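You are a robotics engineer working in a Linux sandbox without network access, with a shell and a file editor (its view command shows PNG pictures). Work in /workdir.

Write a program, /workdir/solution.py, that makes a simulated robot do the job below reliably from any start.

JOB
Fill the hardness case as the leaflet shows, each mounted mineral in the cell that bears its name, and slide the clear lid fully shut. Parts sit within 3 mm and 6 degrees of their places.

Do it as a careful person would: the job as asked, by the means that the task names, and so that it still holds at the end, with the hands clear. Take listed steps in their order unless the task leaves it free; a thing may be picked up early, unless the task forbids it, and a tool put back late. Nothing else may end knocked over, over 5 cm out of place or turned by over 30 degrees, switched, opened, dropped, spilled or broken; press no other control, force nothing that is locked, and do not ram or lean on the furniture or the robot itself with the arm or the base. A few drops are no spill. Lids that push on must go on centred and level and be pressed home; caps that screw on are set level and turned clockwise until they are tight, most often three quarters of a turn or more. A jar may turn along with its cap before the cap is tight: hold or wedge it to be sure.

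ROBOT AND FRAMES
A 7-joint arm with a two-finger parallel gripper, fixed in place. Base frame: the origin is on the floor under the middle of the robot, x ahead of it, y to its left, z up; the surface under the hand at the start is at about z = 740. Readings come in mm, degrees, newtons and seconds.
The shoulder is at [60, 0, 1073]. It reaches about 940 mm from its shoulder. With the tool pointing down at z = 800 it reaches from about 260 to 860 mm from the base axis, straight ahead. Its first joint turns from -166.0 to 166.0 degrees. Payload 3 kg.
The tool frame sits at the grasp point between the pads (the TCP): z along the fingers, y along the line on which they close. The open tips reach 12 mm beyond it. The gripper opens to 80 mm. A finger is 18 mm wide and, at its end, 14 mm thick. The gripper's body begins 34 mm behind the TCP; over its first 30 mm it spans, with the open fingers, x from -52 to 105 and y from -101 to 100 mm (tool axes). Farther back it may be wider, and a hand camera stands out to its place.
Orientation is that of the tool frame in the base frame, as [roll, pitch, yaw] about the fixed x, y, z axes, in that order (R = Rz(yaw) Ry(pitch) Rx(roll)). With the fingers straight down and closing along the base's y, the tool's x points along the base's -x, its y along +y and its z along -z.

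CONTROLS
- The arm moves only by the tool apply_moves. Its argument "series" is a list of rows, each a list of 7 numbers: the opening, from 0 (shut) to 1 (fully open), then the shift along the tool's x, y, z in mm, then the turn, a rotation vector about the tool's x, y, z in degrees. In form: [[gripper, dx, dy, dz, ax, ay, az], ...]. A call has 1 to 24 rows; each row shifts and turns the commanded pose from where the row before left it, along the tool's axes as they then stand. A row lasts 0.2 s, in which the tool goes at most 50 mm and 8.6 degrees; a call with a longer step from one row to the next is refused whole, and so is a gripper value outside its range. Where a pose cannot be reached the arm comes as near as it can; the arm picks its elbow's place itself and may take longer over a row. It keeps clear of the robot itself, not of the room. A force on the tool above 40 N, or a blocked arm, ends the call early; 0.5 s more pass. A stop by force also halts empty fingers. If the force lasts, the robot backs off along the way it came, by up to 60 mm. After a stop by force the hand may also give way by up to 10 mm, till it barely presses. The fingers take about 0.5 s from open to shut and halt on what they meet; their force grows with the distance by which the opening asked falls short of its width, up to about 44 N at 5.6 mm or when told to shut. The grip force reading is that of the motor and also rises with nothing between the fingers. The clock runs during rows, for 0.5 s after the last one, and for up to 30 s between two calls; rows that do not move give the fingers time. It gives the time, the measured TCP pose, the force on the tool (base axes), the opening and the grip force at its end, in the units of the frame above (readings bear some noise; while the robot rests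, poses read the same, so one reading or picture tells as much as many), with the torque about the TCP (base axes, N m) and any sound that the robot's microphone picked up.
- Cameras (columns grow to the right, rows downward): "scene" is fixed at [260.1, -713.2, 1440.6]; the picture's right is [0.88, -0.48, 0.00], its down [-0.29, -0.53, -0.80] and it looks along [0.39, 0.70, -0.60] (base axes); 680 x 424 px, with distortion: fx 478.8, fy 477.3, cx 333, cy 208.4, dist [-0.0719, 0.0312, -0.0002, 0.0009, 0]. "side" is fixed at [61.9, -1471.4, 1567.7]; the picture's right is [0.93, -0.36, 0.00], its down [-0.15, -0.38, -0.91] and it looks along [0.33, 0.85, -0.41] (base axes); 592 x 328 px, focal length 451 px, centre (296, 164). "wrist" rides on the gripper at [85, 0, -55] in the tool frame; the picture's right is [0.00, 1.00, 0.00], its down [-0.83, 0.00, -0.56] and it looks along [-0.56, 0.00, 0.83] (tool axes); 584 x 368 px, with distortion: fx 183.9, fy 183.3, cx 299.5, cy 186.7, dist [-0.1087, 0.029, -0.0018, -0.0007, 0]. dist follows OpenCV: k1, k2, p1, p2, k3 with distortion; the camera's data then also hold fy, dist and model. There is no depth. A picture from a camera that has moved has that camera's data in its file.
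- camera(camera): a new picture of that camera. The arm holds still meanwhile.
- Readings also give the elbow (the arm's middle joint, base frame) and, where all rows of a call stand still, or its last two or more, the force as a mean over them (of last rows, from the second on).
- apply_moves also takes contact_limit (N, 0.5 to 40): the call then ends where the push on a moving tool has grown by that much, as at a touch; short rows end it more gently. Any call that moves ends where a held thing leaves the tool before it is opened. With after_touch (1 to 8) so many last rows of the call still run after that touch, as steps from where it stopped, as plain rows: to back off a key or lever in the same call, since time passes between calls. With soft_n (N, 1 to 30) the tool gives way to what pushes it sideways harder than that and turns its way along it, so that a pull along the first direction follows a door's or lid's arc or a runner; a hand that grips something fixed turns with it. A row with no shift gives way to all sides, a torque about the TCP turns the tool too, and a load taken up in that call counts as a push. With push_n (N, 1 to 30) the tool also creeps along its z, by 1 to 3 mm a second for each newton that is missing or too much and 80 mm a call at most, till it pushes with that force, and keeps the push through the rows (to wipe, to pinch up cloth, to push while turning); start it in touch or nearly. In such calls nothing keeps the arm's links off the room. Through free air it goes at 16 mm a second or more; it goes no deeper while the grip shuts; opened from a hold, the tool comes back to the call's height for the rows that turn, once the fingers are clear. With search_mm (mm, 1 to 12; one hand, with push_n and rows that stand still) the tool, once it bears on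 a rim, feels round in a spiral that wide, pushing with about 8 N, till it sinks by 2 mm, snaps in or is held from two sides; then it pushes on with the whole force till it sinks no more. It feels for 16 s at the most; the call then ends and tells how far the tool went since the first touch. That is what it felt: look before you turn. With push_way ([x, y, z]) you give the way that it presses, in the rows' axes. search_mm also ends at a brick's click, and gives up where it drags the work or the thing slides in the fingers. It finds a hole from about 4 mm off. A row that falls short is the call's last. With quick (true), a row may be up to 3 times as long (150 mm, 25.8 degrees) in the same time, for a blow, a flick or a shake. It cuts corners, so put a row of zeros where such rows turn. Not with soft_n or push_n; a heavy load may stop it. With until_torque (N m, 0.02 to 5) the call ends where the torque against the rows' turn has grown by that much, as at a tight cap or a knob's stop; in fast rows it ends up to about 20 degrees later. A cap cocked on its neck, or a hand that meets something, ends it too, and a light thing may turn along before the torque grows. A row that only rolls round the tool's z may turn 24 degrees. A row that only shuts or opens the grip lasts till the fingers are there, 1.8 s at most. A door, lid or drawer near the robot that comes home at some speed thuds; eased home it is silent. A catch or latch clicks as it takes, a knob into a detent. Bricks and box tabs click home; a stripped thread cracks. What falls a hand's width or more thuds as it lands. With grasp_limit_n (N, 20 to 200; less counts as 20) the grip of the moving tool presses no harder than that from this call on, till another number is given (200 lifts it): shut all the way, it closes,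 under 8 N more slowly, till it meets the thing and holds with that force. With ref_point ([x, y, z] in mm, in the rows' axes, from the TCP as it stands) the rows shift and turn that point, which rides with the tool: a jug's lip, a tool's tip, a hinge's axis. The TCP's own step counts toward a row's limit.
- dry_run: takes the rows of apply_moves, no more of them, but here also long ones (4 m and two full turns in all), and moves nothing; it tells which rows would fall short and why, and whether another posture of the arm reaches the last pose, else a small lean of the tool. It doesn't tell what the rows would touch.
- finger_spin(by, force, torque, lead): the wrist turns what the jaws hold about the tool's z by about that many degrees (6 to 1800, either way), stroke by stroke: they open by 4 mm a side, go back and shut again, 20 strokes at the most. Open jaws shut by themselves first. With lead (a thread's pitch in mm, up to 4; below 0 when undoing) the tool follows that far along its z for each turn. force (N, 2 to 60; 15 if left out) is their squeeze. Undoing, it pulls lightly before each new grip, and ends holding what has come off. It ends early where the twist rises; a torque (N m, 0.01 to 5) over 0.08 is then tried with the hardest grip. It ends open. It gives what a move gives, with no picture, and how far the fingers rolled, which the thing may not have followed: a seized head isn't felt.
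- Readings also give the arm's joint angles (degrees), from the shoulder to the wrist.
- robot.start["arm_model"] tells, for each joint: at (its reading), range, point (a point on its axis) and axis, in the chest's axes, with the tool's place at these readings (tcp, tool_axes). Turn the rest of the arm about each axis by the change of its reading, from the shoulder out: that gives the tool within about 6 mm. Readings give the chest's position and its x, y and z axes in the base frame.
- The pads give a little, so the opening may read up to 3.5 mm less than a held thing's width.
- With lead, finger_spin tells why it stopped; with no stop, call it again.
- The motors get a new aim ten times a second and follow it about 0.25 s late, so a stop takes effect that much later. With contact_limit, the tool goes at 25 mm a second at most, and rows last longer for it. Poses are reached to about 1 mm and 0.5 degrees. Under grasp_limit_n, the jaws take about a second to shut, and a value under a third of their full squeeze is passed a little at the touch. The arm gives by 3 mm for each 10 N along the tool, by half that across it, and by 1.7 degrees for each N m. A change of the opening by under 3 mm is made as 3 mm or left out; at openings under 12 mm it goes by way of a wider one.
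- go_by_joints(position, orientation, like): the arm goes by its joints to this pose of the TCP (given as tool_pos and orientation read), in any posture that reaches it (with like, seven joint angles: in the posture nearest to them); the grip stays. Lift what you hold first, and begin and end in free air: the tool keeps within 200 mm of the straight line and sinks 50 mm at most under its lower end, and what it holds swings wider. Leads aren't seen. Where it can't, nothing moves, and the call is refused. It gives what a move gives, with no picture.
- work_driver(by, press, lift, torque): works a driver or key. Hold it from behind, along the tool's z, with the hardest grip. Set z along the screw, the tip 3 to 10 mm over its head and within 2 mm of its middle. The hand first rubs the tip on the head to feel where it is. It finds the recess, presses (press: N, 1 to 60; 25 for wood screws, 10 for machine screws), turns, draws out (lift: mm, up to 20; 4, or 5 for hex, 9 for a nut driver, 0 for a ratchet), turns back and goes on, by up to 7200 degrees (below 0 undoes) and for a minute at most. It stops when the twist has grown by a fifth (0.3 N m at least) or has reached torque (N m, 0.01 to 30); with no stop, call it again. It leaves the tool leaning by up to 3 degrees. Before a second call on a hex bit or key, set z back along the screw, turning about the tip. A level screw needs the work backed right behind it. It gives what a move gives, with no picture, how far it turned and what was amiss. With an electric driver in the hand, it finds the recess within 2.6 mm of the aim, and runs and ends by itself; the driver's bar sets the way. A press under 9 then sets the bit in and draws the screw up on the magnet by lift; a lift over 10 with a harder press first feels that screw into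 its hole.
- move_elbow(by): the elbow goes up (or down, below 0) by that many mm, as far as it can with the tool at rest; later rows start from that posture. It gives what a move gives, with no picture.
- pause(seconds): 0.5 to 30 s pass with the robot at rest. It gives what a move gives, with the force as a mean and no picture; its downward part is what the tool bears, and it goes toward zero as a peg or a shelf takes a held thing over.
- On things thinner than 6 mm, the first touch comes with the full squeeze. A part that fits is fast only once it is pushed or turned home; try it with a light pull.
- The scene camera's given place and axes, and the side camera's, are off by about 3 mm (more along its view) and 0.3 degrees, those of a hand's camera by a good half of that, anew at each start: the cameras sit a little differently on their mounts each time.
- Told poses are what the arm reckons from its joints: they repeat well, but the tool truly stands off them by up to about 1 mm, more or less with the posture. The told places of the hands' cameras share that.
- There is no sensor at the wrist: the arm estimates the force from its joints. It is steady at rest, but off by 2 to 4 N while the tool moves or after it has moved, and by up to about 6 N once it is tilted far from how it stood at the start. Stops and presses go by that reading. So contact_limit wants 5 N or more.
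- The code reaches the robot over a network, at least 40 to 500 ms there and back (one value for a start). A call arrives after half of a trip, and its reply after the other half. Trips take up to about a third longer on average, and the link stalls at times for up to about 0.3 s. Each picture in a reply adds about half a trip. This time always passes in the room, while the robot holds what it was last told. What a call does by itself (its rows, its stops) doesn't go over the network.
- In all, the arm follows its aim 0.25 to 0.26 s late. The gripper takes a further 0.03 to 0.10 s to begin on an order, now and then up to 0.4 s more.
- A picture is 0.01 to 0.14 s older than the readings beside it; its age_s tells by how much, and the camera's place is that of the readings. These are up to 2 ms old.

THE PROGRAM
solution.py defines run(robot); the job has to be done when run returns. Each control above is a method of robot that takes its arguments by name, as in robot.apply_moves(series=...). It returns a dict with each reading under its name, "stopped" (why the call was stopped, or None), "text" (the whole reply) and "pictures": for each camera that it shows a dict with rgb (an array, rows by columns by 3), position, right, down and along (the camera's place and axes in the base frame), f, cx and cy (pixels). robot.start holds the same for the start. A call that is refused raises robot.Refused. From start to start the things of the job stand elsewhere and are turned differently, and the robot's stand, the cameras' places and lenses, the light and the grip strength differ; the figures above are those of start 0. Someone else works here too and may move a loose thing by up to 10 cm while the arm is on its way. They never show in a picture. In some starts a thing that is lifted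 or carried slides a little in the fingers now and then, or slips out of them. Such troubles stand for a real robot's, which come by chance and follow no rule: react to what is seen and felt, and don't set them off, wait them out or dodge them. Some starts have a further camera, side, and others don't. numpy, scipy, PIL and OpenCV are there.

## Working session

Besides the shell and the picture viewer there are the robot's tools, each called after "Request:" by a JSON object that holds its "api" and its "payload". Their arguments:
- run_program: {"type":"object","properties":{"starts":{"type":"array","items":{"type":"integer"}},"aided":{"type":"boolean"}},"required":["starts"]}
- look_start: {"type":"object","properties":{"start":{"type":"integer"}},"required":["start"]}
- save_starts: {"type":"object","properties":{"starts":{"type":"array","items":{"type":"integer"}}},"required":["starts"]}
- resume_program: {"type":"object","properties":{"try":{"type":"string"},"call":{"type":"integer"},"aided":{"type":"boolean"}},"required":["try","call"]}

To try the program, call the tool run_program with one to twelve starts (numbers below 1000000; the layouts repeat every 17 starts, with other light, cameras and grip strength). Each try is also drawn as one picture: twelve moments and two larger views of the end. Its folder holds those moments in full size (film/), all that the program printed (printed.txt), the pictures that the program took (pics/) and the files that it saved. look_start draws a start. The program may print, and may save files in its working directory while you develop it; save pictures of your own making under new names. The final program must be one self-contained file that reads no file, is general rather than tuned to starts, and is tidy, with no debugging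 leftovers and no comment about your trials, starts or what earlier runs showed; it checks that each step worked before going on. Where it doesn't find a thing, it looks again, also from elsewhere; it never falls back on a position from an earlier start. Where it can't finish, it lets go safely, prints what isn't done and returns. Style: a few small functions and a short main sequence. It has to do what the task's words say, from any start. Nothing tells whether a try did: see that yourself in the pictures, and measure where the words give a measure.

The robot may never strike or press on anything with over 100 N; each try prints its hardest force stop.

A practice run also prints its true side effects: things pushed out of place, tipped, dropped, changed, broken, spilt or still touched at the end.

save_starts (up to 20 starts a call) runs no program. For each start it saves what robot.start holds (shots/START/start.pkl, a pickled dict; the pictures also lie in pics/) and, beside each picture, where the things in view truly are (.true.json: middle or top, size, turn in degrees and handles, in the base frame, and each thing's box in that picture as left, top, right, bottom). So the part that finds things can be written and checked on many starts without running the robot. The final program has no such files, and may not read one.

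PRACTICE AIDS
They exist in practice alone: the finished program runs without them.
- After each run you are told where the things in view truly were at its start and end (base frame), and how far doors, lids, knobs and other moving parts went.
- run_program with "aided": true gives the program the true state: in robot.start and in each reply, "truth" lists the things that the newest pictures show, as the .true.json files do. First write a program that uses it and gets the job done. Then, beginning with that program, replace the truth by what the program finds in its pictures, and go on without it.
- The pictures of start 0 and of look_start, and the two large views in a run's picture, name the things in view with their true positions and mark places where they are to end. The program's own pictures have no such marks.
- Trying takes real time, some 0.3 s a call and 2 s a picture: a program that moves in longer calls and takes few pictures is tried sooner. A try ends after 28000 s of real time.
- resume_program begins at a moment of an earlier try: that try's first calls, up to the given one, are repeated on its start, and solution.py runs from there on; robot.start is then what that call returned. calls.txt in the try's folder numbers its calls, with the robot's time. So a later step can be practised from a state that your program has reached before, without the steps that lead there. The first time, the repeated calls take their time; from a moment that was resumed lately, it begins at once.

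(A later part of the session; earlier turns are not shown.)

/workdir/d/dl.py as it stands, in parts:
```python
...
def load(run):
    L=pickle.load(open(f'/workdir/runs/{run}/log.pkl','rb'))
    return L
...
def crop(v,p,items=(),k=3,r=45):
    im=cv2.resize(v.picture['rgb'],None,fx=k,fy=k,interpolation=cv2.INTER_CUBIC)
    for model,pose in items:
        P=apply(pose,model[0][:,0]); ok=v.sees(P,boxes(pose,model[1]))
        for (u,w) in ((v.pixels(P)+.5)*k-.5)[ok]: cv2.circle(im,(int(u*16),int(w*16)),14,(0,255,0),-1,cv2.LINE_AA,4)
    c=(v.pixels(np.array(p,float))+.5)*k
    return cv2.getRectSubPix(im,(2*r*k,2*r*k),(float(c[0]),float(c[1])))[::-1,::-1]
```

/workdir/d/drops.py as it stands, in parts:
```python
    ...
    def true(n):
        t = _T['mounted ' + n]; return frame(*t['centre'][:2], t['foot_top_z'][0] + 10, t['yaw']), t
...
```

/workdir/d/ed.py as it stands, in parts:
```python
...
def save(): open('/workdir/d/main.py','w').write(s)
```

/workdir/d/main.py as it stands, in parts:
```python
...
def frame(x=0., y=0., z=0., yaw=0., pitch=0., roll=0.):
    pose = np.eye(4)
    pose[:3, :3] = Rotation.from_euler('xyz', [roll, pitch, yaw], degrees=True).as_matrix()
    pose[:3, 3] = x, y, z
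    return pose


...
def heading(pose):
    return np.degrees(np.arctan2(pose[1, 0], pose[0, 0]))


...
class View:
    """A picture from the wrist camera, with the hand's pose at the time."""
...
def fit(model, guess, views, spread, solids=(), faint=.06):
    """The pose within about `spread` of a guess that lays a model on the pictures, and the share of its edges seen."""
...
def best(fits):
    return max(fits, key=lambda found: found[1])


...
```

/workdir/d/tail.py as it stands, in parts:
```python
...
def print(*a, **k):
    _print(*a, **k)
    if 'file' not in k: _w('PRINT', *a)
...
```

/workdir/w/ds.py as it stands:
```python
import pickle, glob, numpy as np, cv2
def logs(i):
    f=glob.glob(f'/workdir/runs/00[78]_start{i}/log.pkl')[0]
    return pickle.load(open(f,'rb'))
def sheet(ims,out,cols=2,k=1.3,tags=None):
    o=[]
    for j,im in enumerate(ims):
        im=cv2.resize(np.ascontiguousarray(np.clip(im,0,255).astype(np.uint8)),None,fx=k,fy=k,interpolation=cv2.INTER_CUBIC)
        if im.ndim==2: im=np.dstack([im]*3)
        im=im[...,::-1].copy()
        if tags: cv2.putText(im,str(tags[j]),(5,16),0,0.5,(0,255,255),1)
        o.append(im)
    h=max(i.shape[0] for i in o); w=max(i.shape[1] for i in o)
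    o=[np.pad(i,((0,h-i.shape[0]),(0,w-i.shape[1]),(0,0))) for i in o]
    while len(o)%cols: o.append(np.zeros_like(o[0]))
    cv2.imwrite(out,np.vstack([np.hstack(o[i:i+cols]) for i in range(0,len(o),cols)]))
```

View /workdir/runs/029_start123456/film.png

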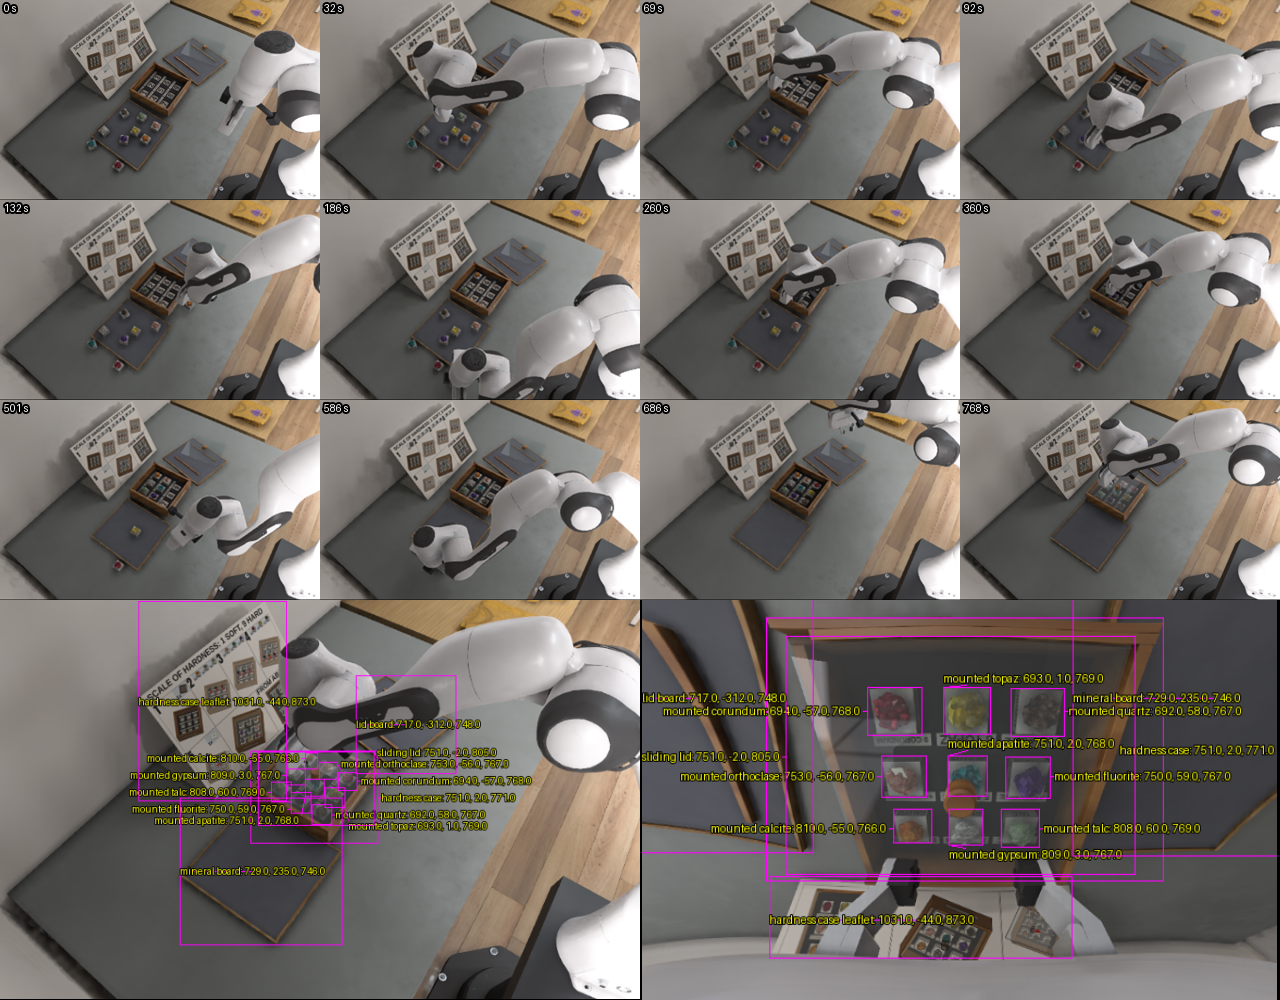

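View /workdir/runs/029_start112/film.png

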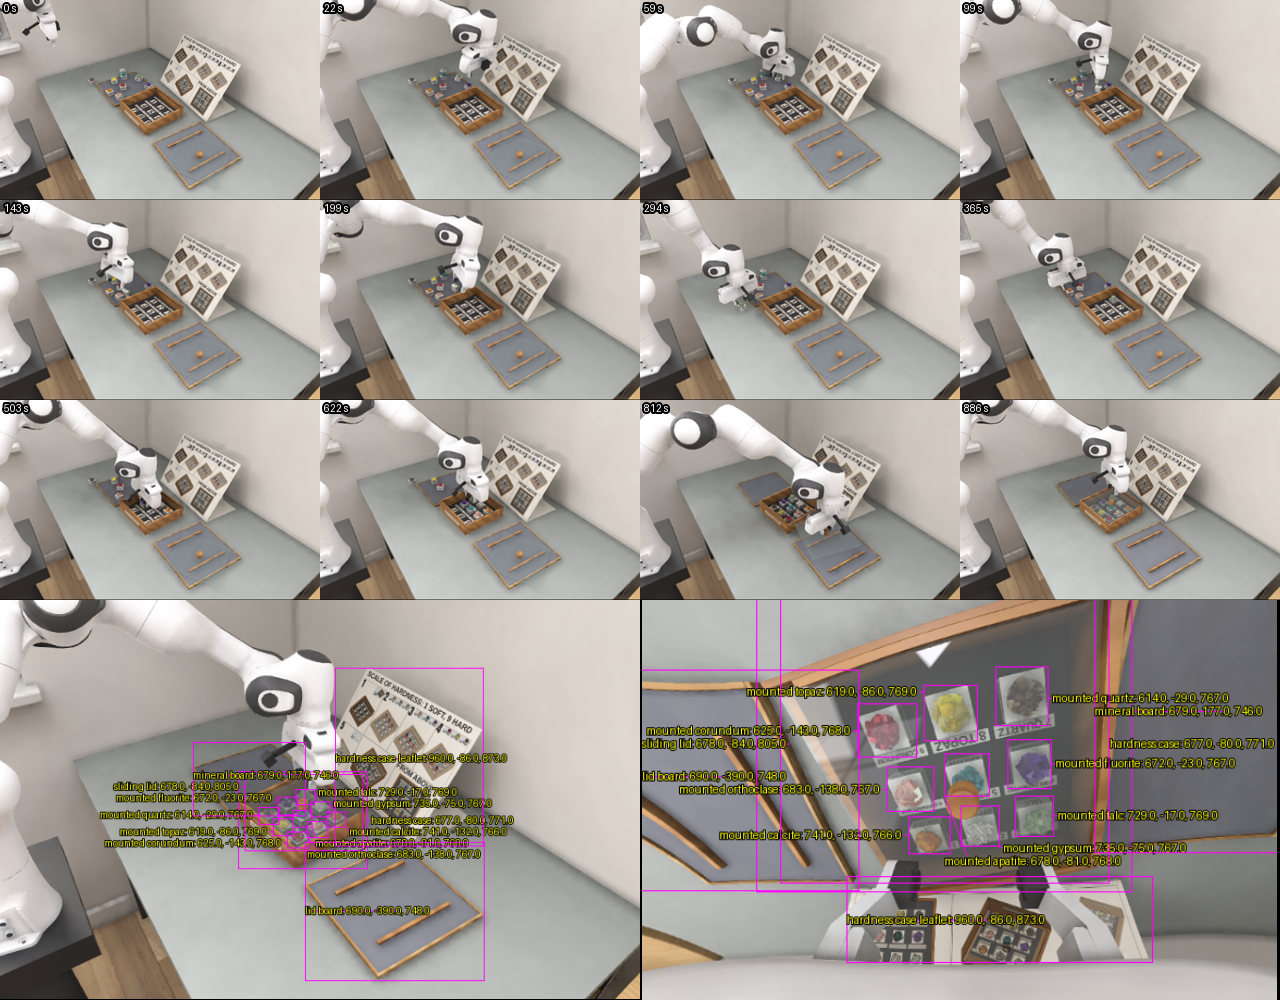

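```bash
cd /workdir && export OMP_NUM_THREADS=1 && cat > d/lidlook.py <<'EOF'
import sys, glob, json, numpy as np, cv2
sys.path.insert(0,'/workdir/d')
import main as M
from PIL import Image
run=sys.argv[1]; n=int(sys.argv[2]); c0=[float(v) for v in sys.argv[3].split(',')]; c1=[float(v) for v in sys.argv[4].split(',')]
files=sorted(glob.glob(f'runs/{run}/pics/*_wrist.png'))[-n:]
tiles=[]
for f in files:
    j=json.load(open(f[:-4]+'.json'))
    im=np.array(Image.open(f).convert('RGB'))
    pic=dict(j); pic['rgb']=im
    if f==files[0]: print(j.keys())
    cam=M.frame(*j['position']); cam[:3,:3]=np.c_[j['right'],j['down'],j['along']]
    rel=M.frame(85,0,-55); rel[:3,:3]=np.c_[[0,1,0],[-.83,0,-.56],[-.56,0,.83]]
    hand=cam@np.linalg.inv(rel)@M.FLIP
    case0=M.frame(c0[0],c0[1],740,c0[2]+90); case1=M.frame(c1[0],c1[1],740,c1[2]+90)
    v=M.View(pic,hand,24,np.eye(4))
    fits=[M.fit(M.CASE,M.frame(*(case0[:3,3]*(1-t)+case1[:3,3]*t),c0[2]*(1-t)+c1[2]*t+90),[v],(5,5,2,.5,.5,3)) for t in np.linspace(0,1,5)]
    p,s=M.best(fits)
    print(f[-13:-10],'hand in case0',(np.linalg.inv(case0)@hand)[:3,3].round(1),'case',p[:2,3].round(1),round(M.heading(p)-90,1),'support %.2f'%s)
    t=cv2.resize(im,(438,276),interpolation=cv2.INTER_AREA); cv2.putText(t,f[-13:-10],(4,16),0,.6,(255,255,0),2); tiles.append(t)
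while len(tiles)%4: tiles.append(0*tiles[0])
Image.fromarray(np.vstack([np.hstack(tiles[i:i+4]) for i in range(0,len(tiles),4)])).save(f'/workdir/d/lid_{run}.png')
EOF
python3 d/lidlook.py 029_start123456 28 751,-28,-88 751,2,-89; python3 d/lidlook.py 029_start112 28 673,-87,-88 677,-80,-84
```

```text
dict_keys(['position', 'right', 'down', 'along', 'f', 'cx', 'cy', 'fy', 'dist', 'model', 'age_s'])
445 hand in case0 [-51.7   4.5 184.9] case [750.6 -28.2] -88.2 support 0.67
447 hand in case0 [ 13.3  -0.2 116.3] case [750.6 -28.8] -88.3 support 0.70
449 hand in case0 [  6.3 -12.7 111.4] case [750.1 -28.2] -88.2 support 0.72
451 hand in case0 [ 13.9  -1.2 110.7] case [750.6 -28.4] -88.3 support 0.70
453 hand in case0 [  2.   14.7 112. ] case [751.5 -28.2] -88.3 support 0.70
456 hand in case0 [ -68.9 -298.7  214.4] case [750.2 -28.5] -88.3 support 0.61
458 hand in case0 [ -62.8 -355.7  143. ] case [751. -28.] -88.0 support 0.00
460 hand in case0 [ -67.7 -357.4  143. ] case [751. -28.] -88.0 support 0.00
462 hand in case0 [ -68.  -363.1  142.6] case [751.6 -29. ] -88.2 support 0.47
464 hand in case0 [ -52.1 -378.8  101.9] case [751.9 -17.6] -87.4 support 0.50
467 hand in case0 [ -51.7 -379.2   34.4] case [751. -28.] -88.0 support 0.00
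470 hand in case0 [  -1.  -244.4  103.2] case [751.6 -27.2] -88.1 support 0.53
472 hand in case0 [  -1.2 -220.8   75.2] case [751.5 -23.1] -88.3 support 0.65
474 hand in case0 [  -1.3 -198.8   75.3] case [ 7.509e+02 -7.000e-01] -88.1 support 0.61
476 hand in case0 [  -0.9 -185.1   73.1] case [750.4   2.8] -89.0 support 0.57
478 hand in case0 [  -0.7 -166.5   74.1] case [751.7 -28.2] -88.3 support 0.56
480 hand in case0 [  -0.5 -162.8   81.3] case [751.7 -20.9] -88.3 support 0.54
483 hand in case0 [ -1.4 -90.7  81. ] case [751.2   1.1] -88.8 support 0.51
489 hand in case0 [-52.    2.2 184.8] case [750.3   1.2] -88.8 support 0.64
491 hand in case0 [ 14.5  30.7 115.3] case [750.6   1.1] -88.8 support 0.64
493 hand in case0 [ -2.2 -86.  142.8] case [749.8   1.7] -88.7 support 0.65
495 hand in case0 [ -6.  -89.8 142.9] case [750.    0.9] -88.8 support 0.67
497 hand in case0 [ -5.1 -94.2 142.7] case [7.509e+02 7.000e-01] -88.9 support 0.61
499 hand in case0 [ -1.  -94.  121.1] case [751.6   1. ] -88.9 support 0.51
502 hand in case0 [ -0.3 -94.1  71.3] case [751.3   1. ] -88.7 support 0.45
504 hand in case0 [ -0.1 -60.7  71.8] case [751.3   1.1] -88.8 support 0.50
511 hand in case0 [  0.6  40.8 138.9] case [751.3   1.4] -88.7 support 0.60
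513 hand in case0 [ 10.3  30.  138. ] case [750.3   1. ] -88.7 support 0.57
dict_keys(['position', 'right', 'down', 'along', 'f', 'cx', 'cy', 'fy', 'dist', 'model', 'age_s'])
507 hand in case0 [ -30.8 -324.6  142.8] case [675.9 -84.6] -87.5 support 0.77
509 hand in case0 [ -31.6 -329.2  142.8] case [674.  -83.3] -88.5 support 0.60
511 hand in case0 [ -14.8 -340.3  102.2] case [674.1 -81.2] -87.0 support 0.43
514 hand in case0 [ -14.3 -340.6   36.3] case [673. -87.] -88.0 support 0.00
517 hand in case0 [   1.5 -244.3  103.3] case [671.3 -84.3] -87.4 support 0.59
519 hand in case0 [   1.4 -221.8   85.1] case [672.1 -82.3] -86.6 support 0.64
521 hand in case0 [   0.  -200.    85.3] case [672.1 -85.4] -87.7 support 0.64
523 hand in case0 [ 1.000e-01 -1.873e+02  8.450e+01] case [672.9 -82.8] -86.7 support 0.65
525 hand in case0 [  -0.  -165.8   82.8] case [676.2 -80.1] -84.2 support 0.65
533 hand in case0 [-50.5  10.7 185.8] case [677.9 -79.4] -84.1 support 0.68
535 hand in case0 [ 18.4   4.9 116.4] case [677.7 -79.5] -84.1 support 0.70
537 hand in case0 [  -0.5 -161.   142.8] case [677.6 -80.7] -84.0 support 0.77
539 hand in case0 [  -4.4 -164.1  143.3] case [677.5 -79.7] -84.1 support 0.68
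541 hand in case0 [  -4.3 -167.9  143. ] case [676.8 -79.2] -84.1 support 0.67
543 hand in case0 [ -40.2 -292.5  215. ] case [677.9 -79.4] -84.0 support 0.68
545 hand in case0 [  -9.2 -240.8  143.3] case [673. -87.] -88.0 support 0.00
547 hand in case0 [ -13.4 -244.1  142.9] case [677.7 -79.8] -84.1 support 0.64
549 hand in case0 [ -13.6 -247.8  142.7] case [677.  -79.2] -84.2 support 0.59
551 hand in case0 [   1.7 -246.   102.5] case [678.2 -76.8] -84.1 support 0.44
555 hand in case0 [   2.  -247.4   35.5] case [673. -87.] -88.0 support 0.00
558 hand in case0 [  21.2 -238.7  102.1] case [675.4 -79.1] -84.1 support 0.55
560 hand in case0 [  19.9 -215.6   75.2] case [675.4 -79.8] -84.9 support 0.69
562 hand in case0 [  18.7 -193.1   74.5] case [675.8 -79.8] -84.6 support 0.62
564 hand in case0 [  17.5 -179.8   73. ] case [675.8 -79. ] -83.8 support 0.56
566 hand in case0 [  16.  -158.4   72.8] case [676.  -80.2] -84.1 support 0.60
568 hand in case0 [ 10.6 -83.9  72.8] case [675.9 -80.4] -84.1 support 0.49
574 hand in case0 [  5.4  17.2 137.7] case [676.2 -79.3] -84.0 support 0.60
576 hand in case0 [ 14.4   5.7 138.1] case [677.5 -79.4] -84.0 support 0.58
```

View /workdir/d/lid_029_start123456.png

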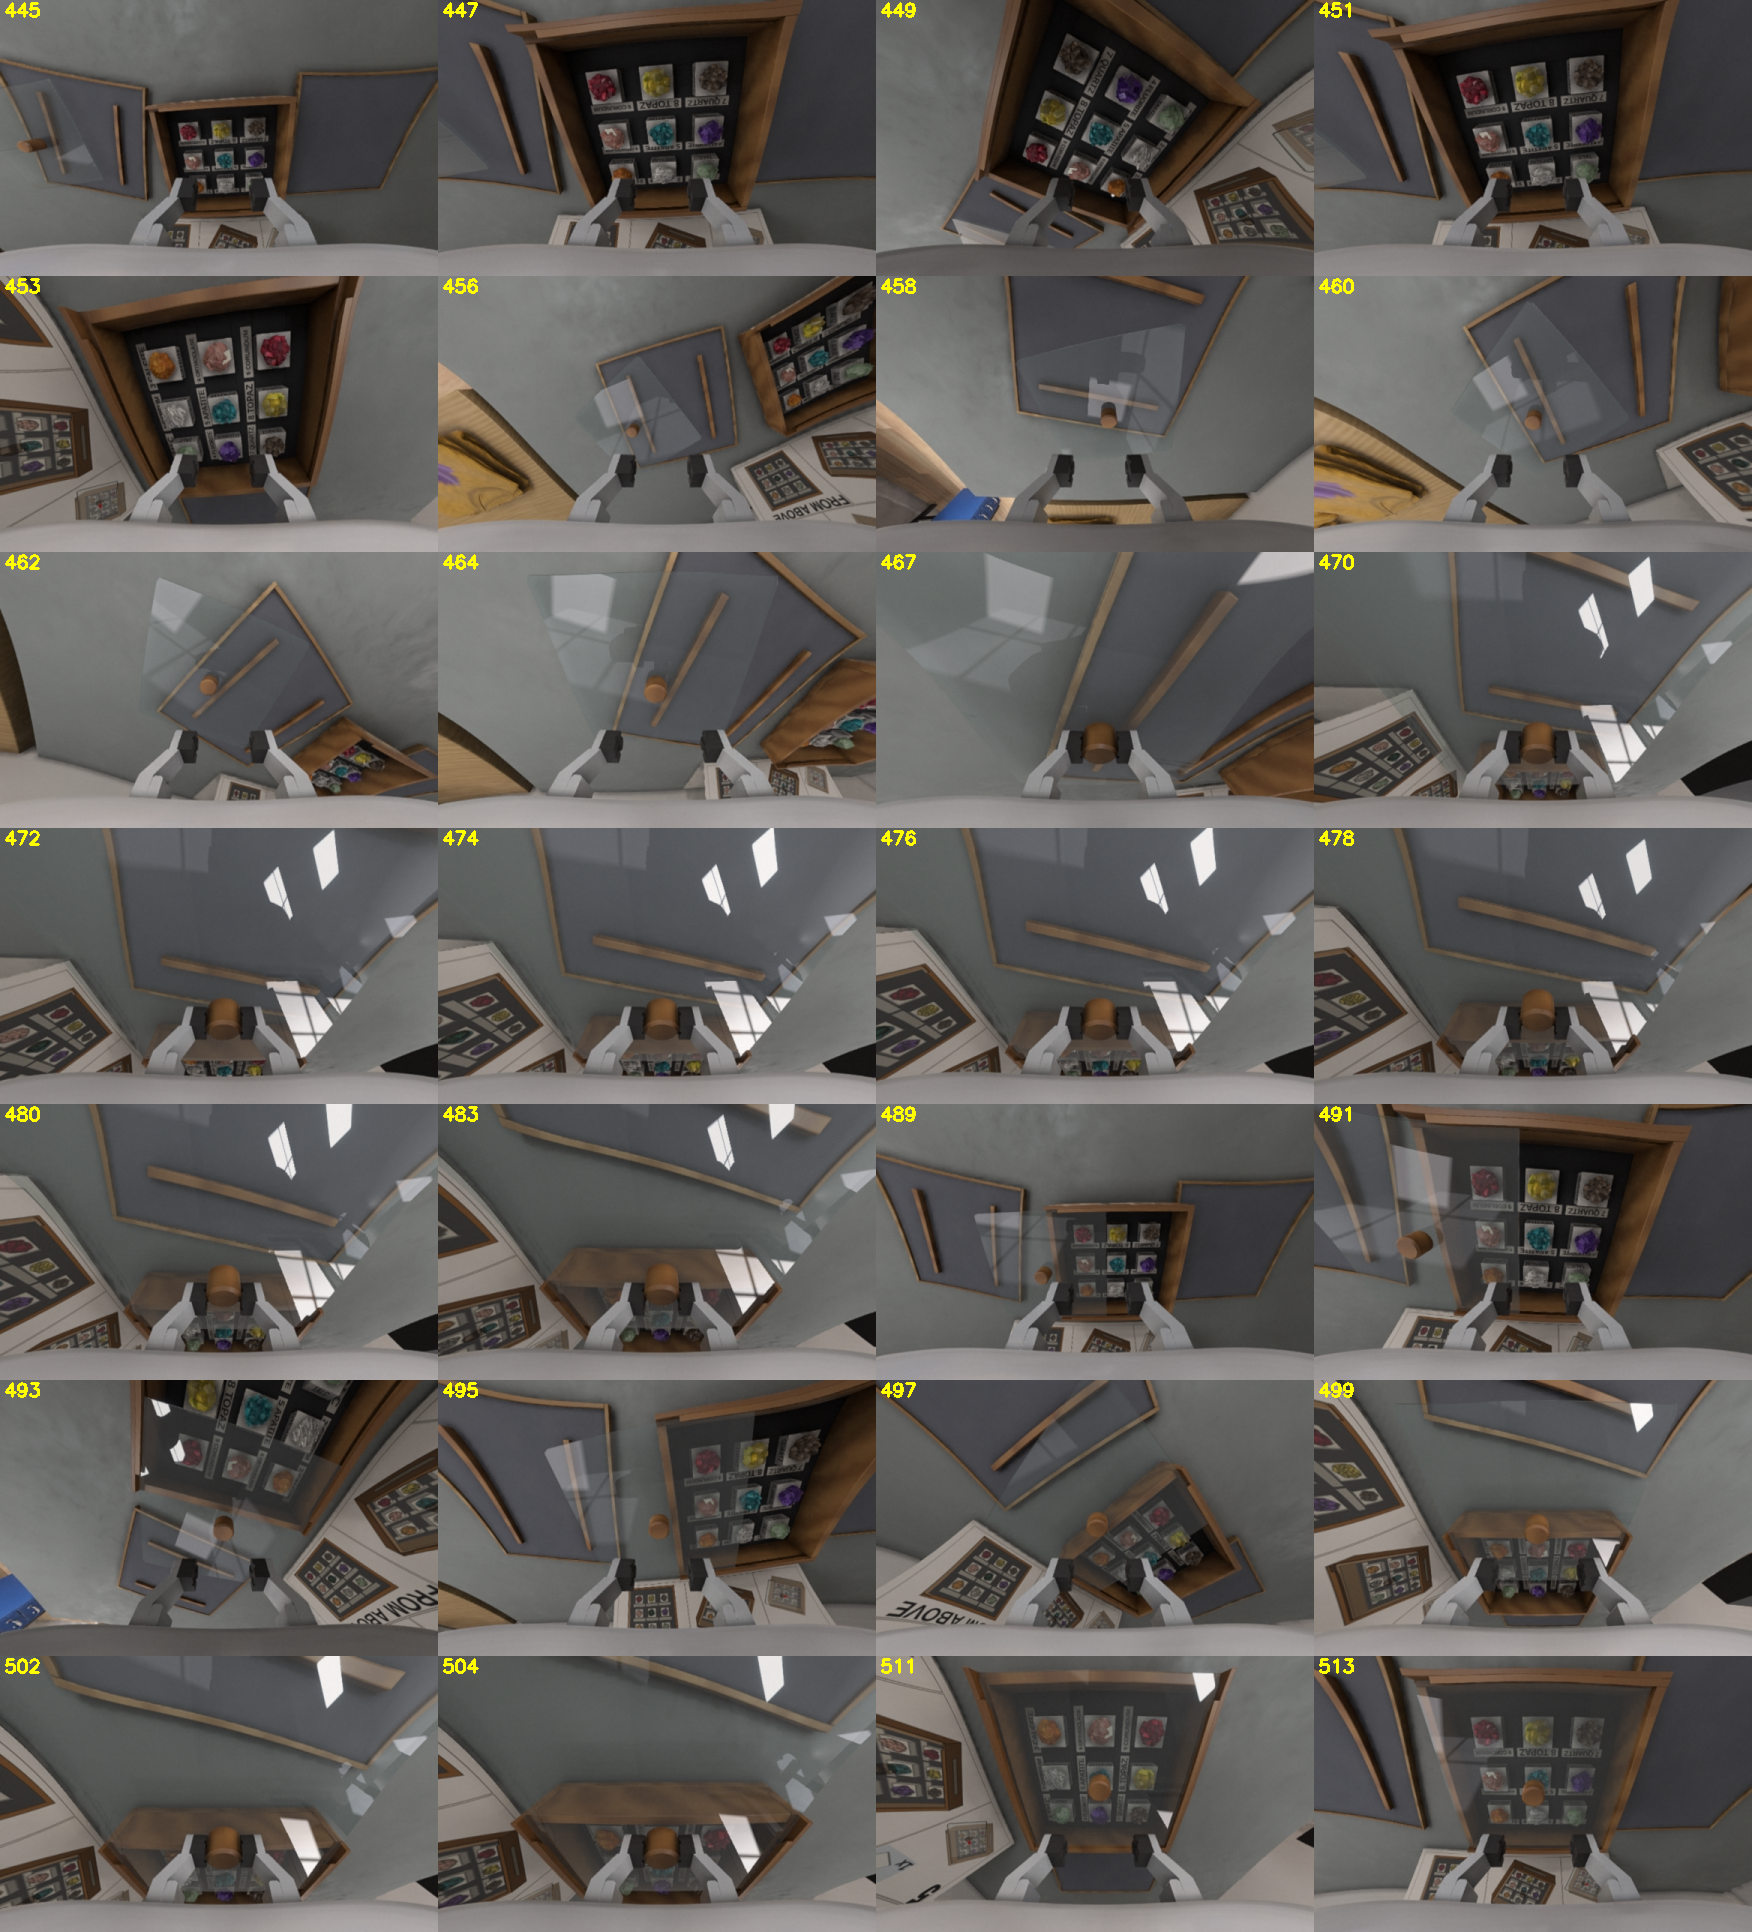

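View /workdir/d/lid_029_start112.png

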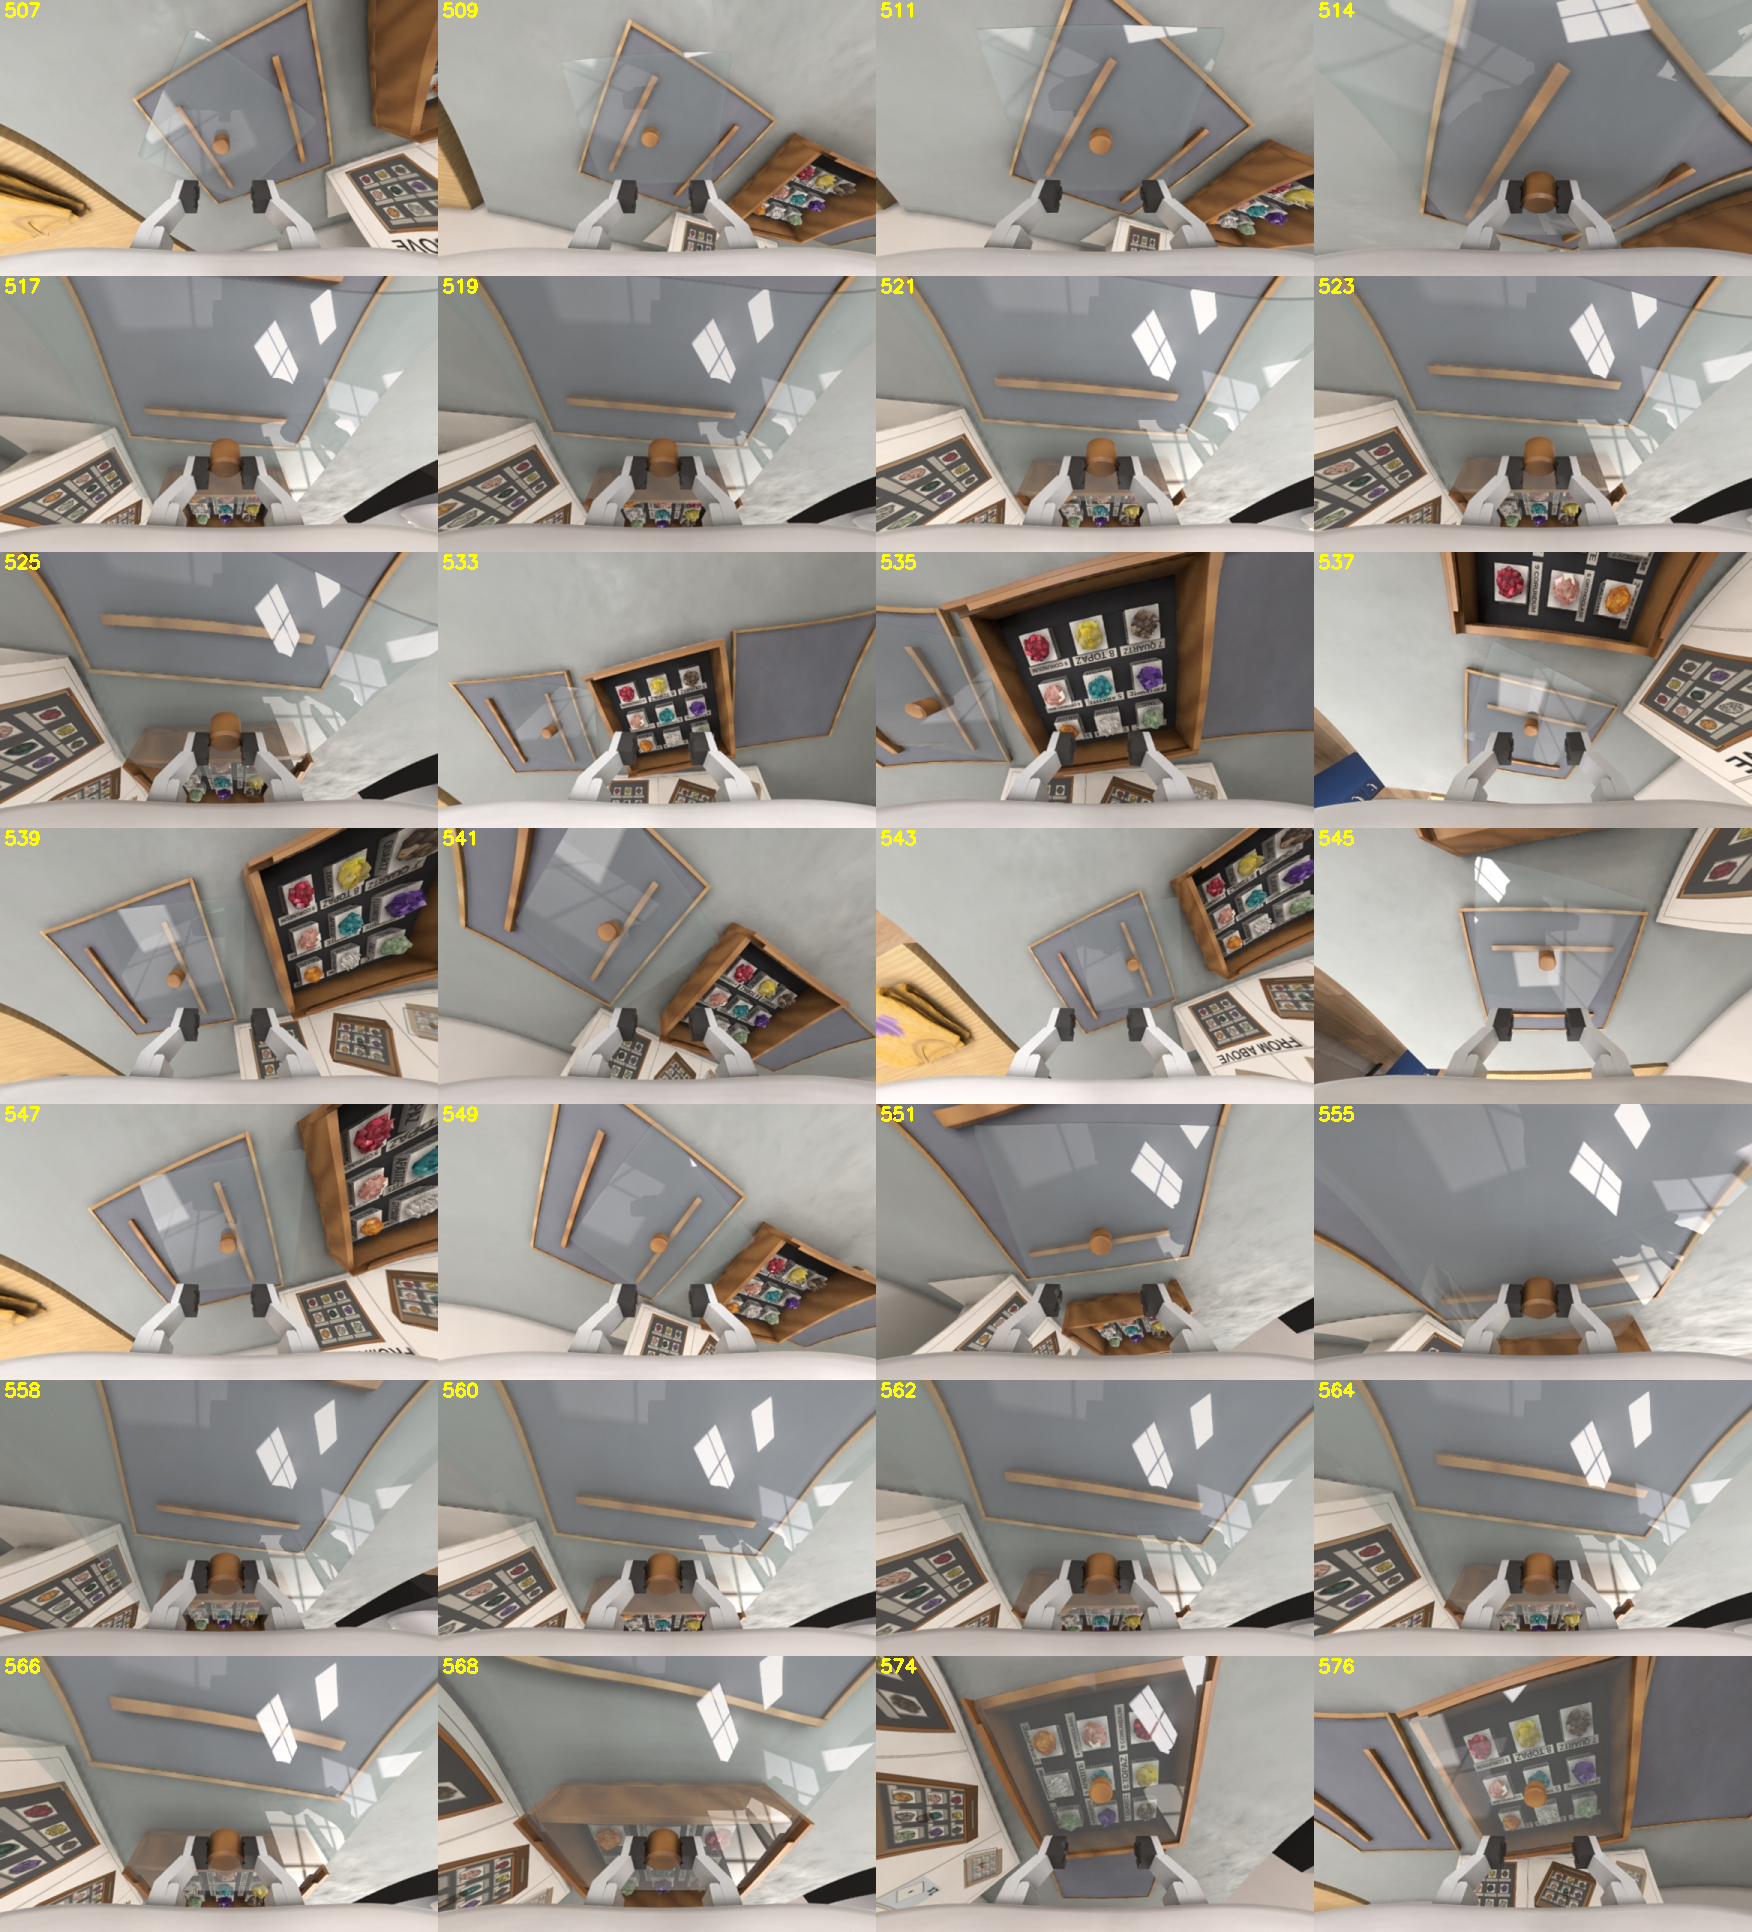

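```bash
cd /workdir && ls d && cat d/build.sh d/tail.py d/ed.py
```

```text
a.png
bias.py
build.sh
c0.pkl
c1.pkl
cand.pkl
dl.py
drops.py
e1.py
e2.py
e3.py
e4.py
e40.py
e41.py
e42.py
e43.py
e44.py
e45.py
e5.py
ed.py
end028.py
eps.pkl
inject.py
inject2.py
inject3.py
inject4.py
inject5.py
inject6.py
lid_029_start112.png
lid_029_start123456.png
lidlook.py
lidonly.py
main.py
main_v1.py
main_v2.py
main_v3.py
main_v4.py
main_v5.py
main_v6.py
o0
o1
o1.png
rows.npy
s1.py
s10.py
s11.py
s12.py
s13.py
s14.py
s15.py
s16.py
s17.py
s18.py
s19.py
s2.out
s2.py
s20.py
s21.py
s22.py
s23.py
s24.py
s3.py
s4.py
s5.py
s6.py
s7.py
s8.py
s9.py
show.sh
tail.py
verdict.py
x1.py
#!/bin/bash
cd /workdir/d; cat main.py tail.py "$@" > ../solution.py; python -m py_compile ../solution.py && echo built; rm -rf ../__pycache__


# ======== dev tail
import pickle as _pk, functools as _ft, traceback as _tb
np.set_printoptions(suppress=True, linewidth=200, precision=1)
_LOG = []; _TXT = open('dev.txt', 'w'); _T = {}; _S = {}
def _w(*a): print('%6.1f' % _S['arm'].reply['time'] if 'arm' in _S else '', *a, file=_TXT, flush=True)
def _c(P): return np.r_[P[:3, 3], Rotation.from_matrix(P[:3, :3]).as_euler('xyz', degrees=True)[::-1]].round(1)
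def _tr(n):
    t = _T.get(n) or _T.get('mounted ' + n)
    return t and (t['centre'][:2], t['foot_top_z'], t['yaw'], t['tilt'])
_print = print
def print(*a, **k):
    _print(*a, **k)
    if 'file' not in k: _w('PRINT', *a)
class _Robot:
    def __init__(s, r): s.r = r; s.start = r.start; s.Refused = r.Refused; s.n = 0
    def __getattr__(s, k):
        def call(**kw):
            out = getattr(s.r, k)(**kw); s.n += 1
            for t in out.get('truth') or []: _T[t['name']] = t
            if out.get('stopped'): _w('   stop', s.n, out['stopped'][:60], out['tool_pos'], out['contact_force'], out['opening'])
            return out
        return call
_pic = Arm.picture
def _picture(s):
    _S['arm'] = s; v = _pic(s); v.id = len(_LOG)
    ok, png = cv2.imencode('.png', v.picture['rgb'])
    _LOG.append(dict(pic={**v.picture, 'rgb': png}, hand=v.hand, opening=s.reply['opening'], err=s.camera_error, truth=dict(_T), call=s.robot.n,
                     stack=[f.name for f in _tb.extract_stack() if not f.name.startswith(('_', '<'))][-5:]))
    return v
Arm.picture = _picture
_fit = fit
_NM = {id(globals()[n]): n for n in ('CASE', 'BOARD', 'MOUNT', 'HELD_MOUNT', 'KNOB', 'PANE')}
def fit(model, guess, views, spread, *a, **k):
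    P, s = _fit(model, guess, views, spread, *a, **k)
    who = _tb.extract_stack()[-2].name
    if who not in ('upright_mounts', 'fit_tumbled', '<genexpr>') and not (_NM.get(id(model)) == 'PANE' and s < .25):
        _w('   fit', who, _NM.get(id(model)), [v.id for v in views], _c(P), 'd', to_step(inv(guess) @ P), '%.2f' % s)
    return P, s
def _wrap(owner, name, after):
    get, put = (owner.get, owner.__setitem__) if isinstance(owner, dict) else (lambda n: getattr(owner, n), lambda n, f: setattr(owner, n, f))
    f = get(name)
    if f is None: return
    def g(*a, **k):
        r = f(*a, **k); _w(name, *after(r, *a, **k)); return r
    put(name, g)
_G = globals()
_wrap(Scene, 'find_case', lambda r, s, *a: (_c(s.case), _tr('hardness case')))
_wrap(Scene, 'calibrate', lambda r, s: (to_step(s.arm.camera_error).round(2), _c(s.case), _tr('hardness case')))
_wrap(Scene, 'find_board', lambda r, s: (_c(s.board), _tr('mineral board'), _c(s.leaflet), _tr('hardness case leaflet')))
_wrap(_G, 'likely_blocks', lambda r, *a: [(_c(P), round(q, 2)) for P, q in r])
_wrap(Scene, 'survey', lambda r, s, *a: ('\n' + '\n'.join('          %s %s %s' % (n, _c(P), _tr(n)) for n, P in s.loose.items()),))
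_wrap(Scene, 'is_seated', lambda r, s, n, v: (n, r, _c(s.cell(n))[:2], _tr(n)))
_wrap(_G, 'plan_grip', lambda r, s, n: (n, r[0] is not None and (_c(r[0]), _c(inv(s.loose[n]) @ r[0])), 'open %.0f room %.1f' % (r[1] or 0, r[2]), 'case', _c(inv(s.case) @ s.loose[n]), _tr(n)))
_wrap(_G, 'drag_clear', lambda r, s, n: (n, _c(s.arm.pose)))
_wrap(_G, 'pick', lambda r, s, n, *a: (n, r, s.arm.reply['opening'], _c(s.held), _c(s.arm.pose), _tr(n)))
_wrap(_G, 'measure_held', lambda r, s, v: (_c(s.held), _c(v.hand @ s.held), _tr(s.carried)))
_wrap(_G, 'set_aside', lambda r, s: (_c(s.arm.pose),))
_wrap(_G, 'find_lid', lambda r, s, *a: (_c(r), _tr('sliding lid')))
_wrap(_G, 'orient_lid', lambda r, s, *a: (_c(r), _tr('sliding lid')))
_wrap(_G, 'slide_lid', lambda r, s, *a: (_tr('sliding lid'), _tr('hardness case')))
_wrap(_G, 'lid_is_shut', lambda r, s: (r, _tr('sliding lid'), _tr('hardness case')))
_mv = Arm.move
def _move(s, goal, step=40, **o):
    _S['arm'] = s; r = _mv(s, goal, step, **o)
    if o or not r: _w('   move', s.robot.n, r, _c(goal), 'miss', (s.pose - goal)[:3, 3], s.reply['contact_force'])
    return r
Arm.move = _move
_run = run
def run(robot):
    try: _run(_Robot(robot))
    except Exception: _w(_tb.format_exc()); raise
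    finally: _pk.dump(_LOG, open('log.pkl', 'wb'))
s=open('/workdir/d/main.py').read()
def rep(a,b):
    global s
    assert s.count(a)==1,(s.count(a),a)
    s=s.replace(a,b)
def between(a,b,new):
    global s
    assert s.count(a)==1,(s.count(a),a)
    i=s.index(a); j=s.index(b,i)
    s=s[:i]+new+s[j:]
def save(): open('/workdir/d/main.py','w').write(s)
```

```bash
cd /workdir && cp solution.py d/final_v6_solution.py && cat d/lidonly.py d/dl.py | head -80; python3 - <<'EOF'
import json,glob
f=sorted(glob.glob('/workdir/shots/*/pics/*wrist*.true.json')+glob.glob('/workdir/shots/*/pics/*scene*.true.json'))[0]
j=json.load(open(f)); L=j if isinstance(j,list) else j.get('things',j)
for t in L:
    if isinstance(t,dict) and ('lid' in t['name'] or 'case' in t['name']): print(t)
EOF
ls runs | tail -60 | paste - - - - - -; grep -n "" runs/029_start112/calls.txt | sed -n '440,480p' | cut -d: -f2 | paste - - - -
```

```text
def _run(robot):
    scene = Scene(Arm(robot))
    scene.calibrate(); scene.find_leaflet(); scene.find_board()
    try: shut_lid(scene); print('lid done')
    except Setback as e: print('FAIL', e)
import pickle,glob,sys
sys.path.insert(0,'/workdir/w')
from main import *
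from ds import sheet
np.set_printoptions(suppress=True,linewidth=200,precision=1)
def load(run):
    L=pickle.load(open(f'/workdir/runs/{run}/log.pkl','rb'))
    return L
def V(e):
    return View({**e['pic'],'rgb':cv2.imdecode(e['pic']['rgb'],1)},e['hand'],e['opening'],e['err'])
def C(P): return np.r_[P[:3,3],Rotation.from_matrix(P[:3,:3]).as_euler('xyz',degrees=True)[::-1]].round(1)
def drops(pat='010_*'):
    for d in sorted(glob.glob('/workdir/runs/'+pat)):
        L=load(d.split('/')[-1])
        for e in L:
            if 'drop' in e: yield d.split('/')[-1],e['drop'],e['truth'],[V(L[i]) for i in e['drop']['ids']]
def crop(v,p,items=(),k=3,r=45):
    im=cv2.resize(v.picture['rgb'],None,fx=k,fy=k,interpolation=cv2.INTER_CUBIC)
    for model,pose in items:
        P=apply(pose,model[0][:,0]); ok=v.sees(P,boxes(pose,model[1]))
        for (u,w) in ((v.pixels(P)+.5)*k-.5)[ok]: cv2.circle(im,(int(u*16),int(w*16)),14,(0,255,0),-1,cv2.LINE_AA,4)
    c=(v.pixels(np.array(p,float))+.5)*k
    return cv2.getRectSubPix(im,(2*r*k,2*r*k),(float(c[0]),float(c[1])))[::-1,::-1]
{'name': 'hardness case', 'centre': [680.0, -22.0, 771.0], 'size': [218.0, 218.0, 63.0], 'yaw': -91.0, 'tilt': 0, 'foot_top_z': [740.0, 803.0], 'box': [286, 178, 424, 285]}
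{'name': 'sliding lid', 'centre': [653.0, -316.0, 769.0], 'size': [208.0, 207.0, 24.0], 'yaw': 9.0, 'tilt': 0, 'foot_top_z': [757.0, 781.0], 'box': [342, 270, 507, 403]}
017_start2	017_start7	018_start2	018_start5	018_start7	019_start2
019_start3	019_start7	020_start0	020_start1	021_start32	021_start33
021_start34	021_start35	021_start36	021_start37	021_start38	021_start39
021_start40	021_start41	022_start2	022_start9	023_start41	024_start36
025_start41	026_start36	027_start42	027_start43	027_start44	027_start45
027_start46	027_start47	027_start48	027_start53	027_start58	027_start70
028_start100	028_start101	028_start102	028_start103	028_start104	028_start105
028_start106	028_start107	028_start108	028_start109	028_start110	028_start111
029_start112	029_start113	029_start114	029_start115	029_start116	029_start123456
029_start20417	029_start400009	029_start5001	029_start654321	029_start77310	029_start999983
440 754.6 s apply_moves	441 754.8 s camera	442 757.8 s apply_moves	443 758.0 s camera
444 761.0 s apply_moves	445 761.2 s camera	446 763.2 s apply_moves	447 763.4 s camera
448 766.1 s apply_moves	449 766.3 s camera	450 768.9 s apply_moves	451 769.1 s camera
452 772.4 s apply_moves	453 772.6 s camera	454 777.3 s apply_moves	455 777.5 s camera
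456 781.6 s apply_moves	457 781.7 s camera	458 784.5 s apply_moves	459 784.7 s camera
460 787.1 s apply_moves	461 787.2 s camera	462 789.2 s apply_moves	463 789.3 s camera
464 793.1 s apply_moves	465 794.2 s apply_moves	466 794.5 s camera	467 796.5 s apply_moves
468 799.2 s apply_moves	469 799.4 s camera	470 801.6 s apply_moves	471 801.7 s camera
472 803.7 s apply_moves	473 803.9 s camera	474 805.5 s apply_moves	475 805.7 s camera
476 807.7 s apply_moves	477 807.8 s camera	478 812.1 s apply_moves	479 815.8 s apply_moves
480 816.8 s apply_moves			
```

```bash
cd /workdir && python3 - <<'EOF'
from PIL import Image
a=Image.open('runs/029_start112/pics/537_wrist.png').crop((130,0,480,160)).resize((1400,640),Image.LANCZOS)
b=Image.open('runs/029_start112/pics/539_wrist.png').crop((290,20,465,270)).resize((700,1000),Image.LANCZOS).crop((0,0,700,500))
c=Image.open('runs/029_start123456/pics/447_wrist.png').crop((70,0,245,125)).resize((700,500),Image.LANCZOS)
o=Image.new('RGB',(1400,1140)); o.paste(a,(0,0)); o.paste(b,(0,640)); o.paste(c,(700,640)); o.save('d/mouth.png')
EOF
```

```text
(no output)
```

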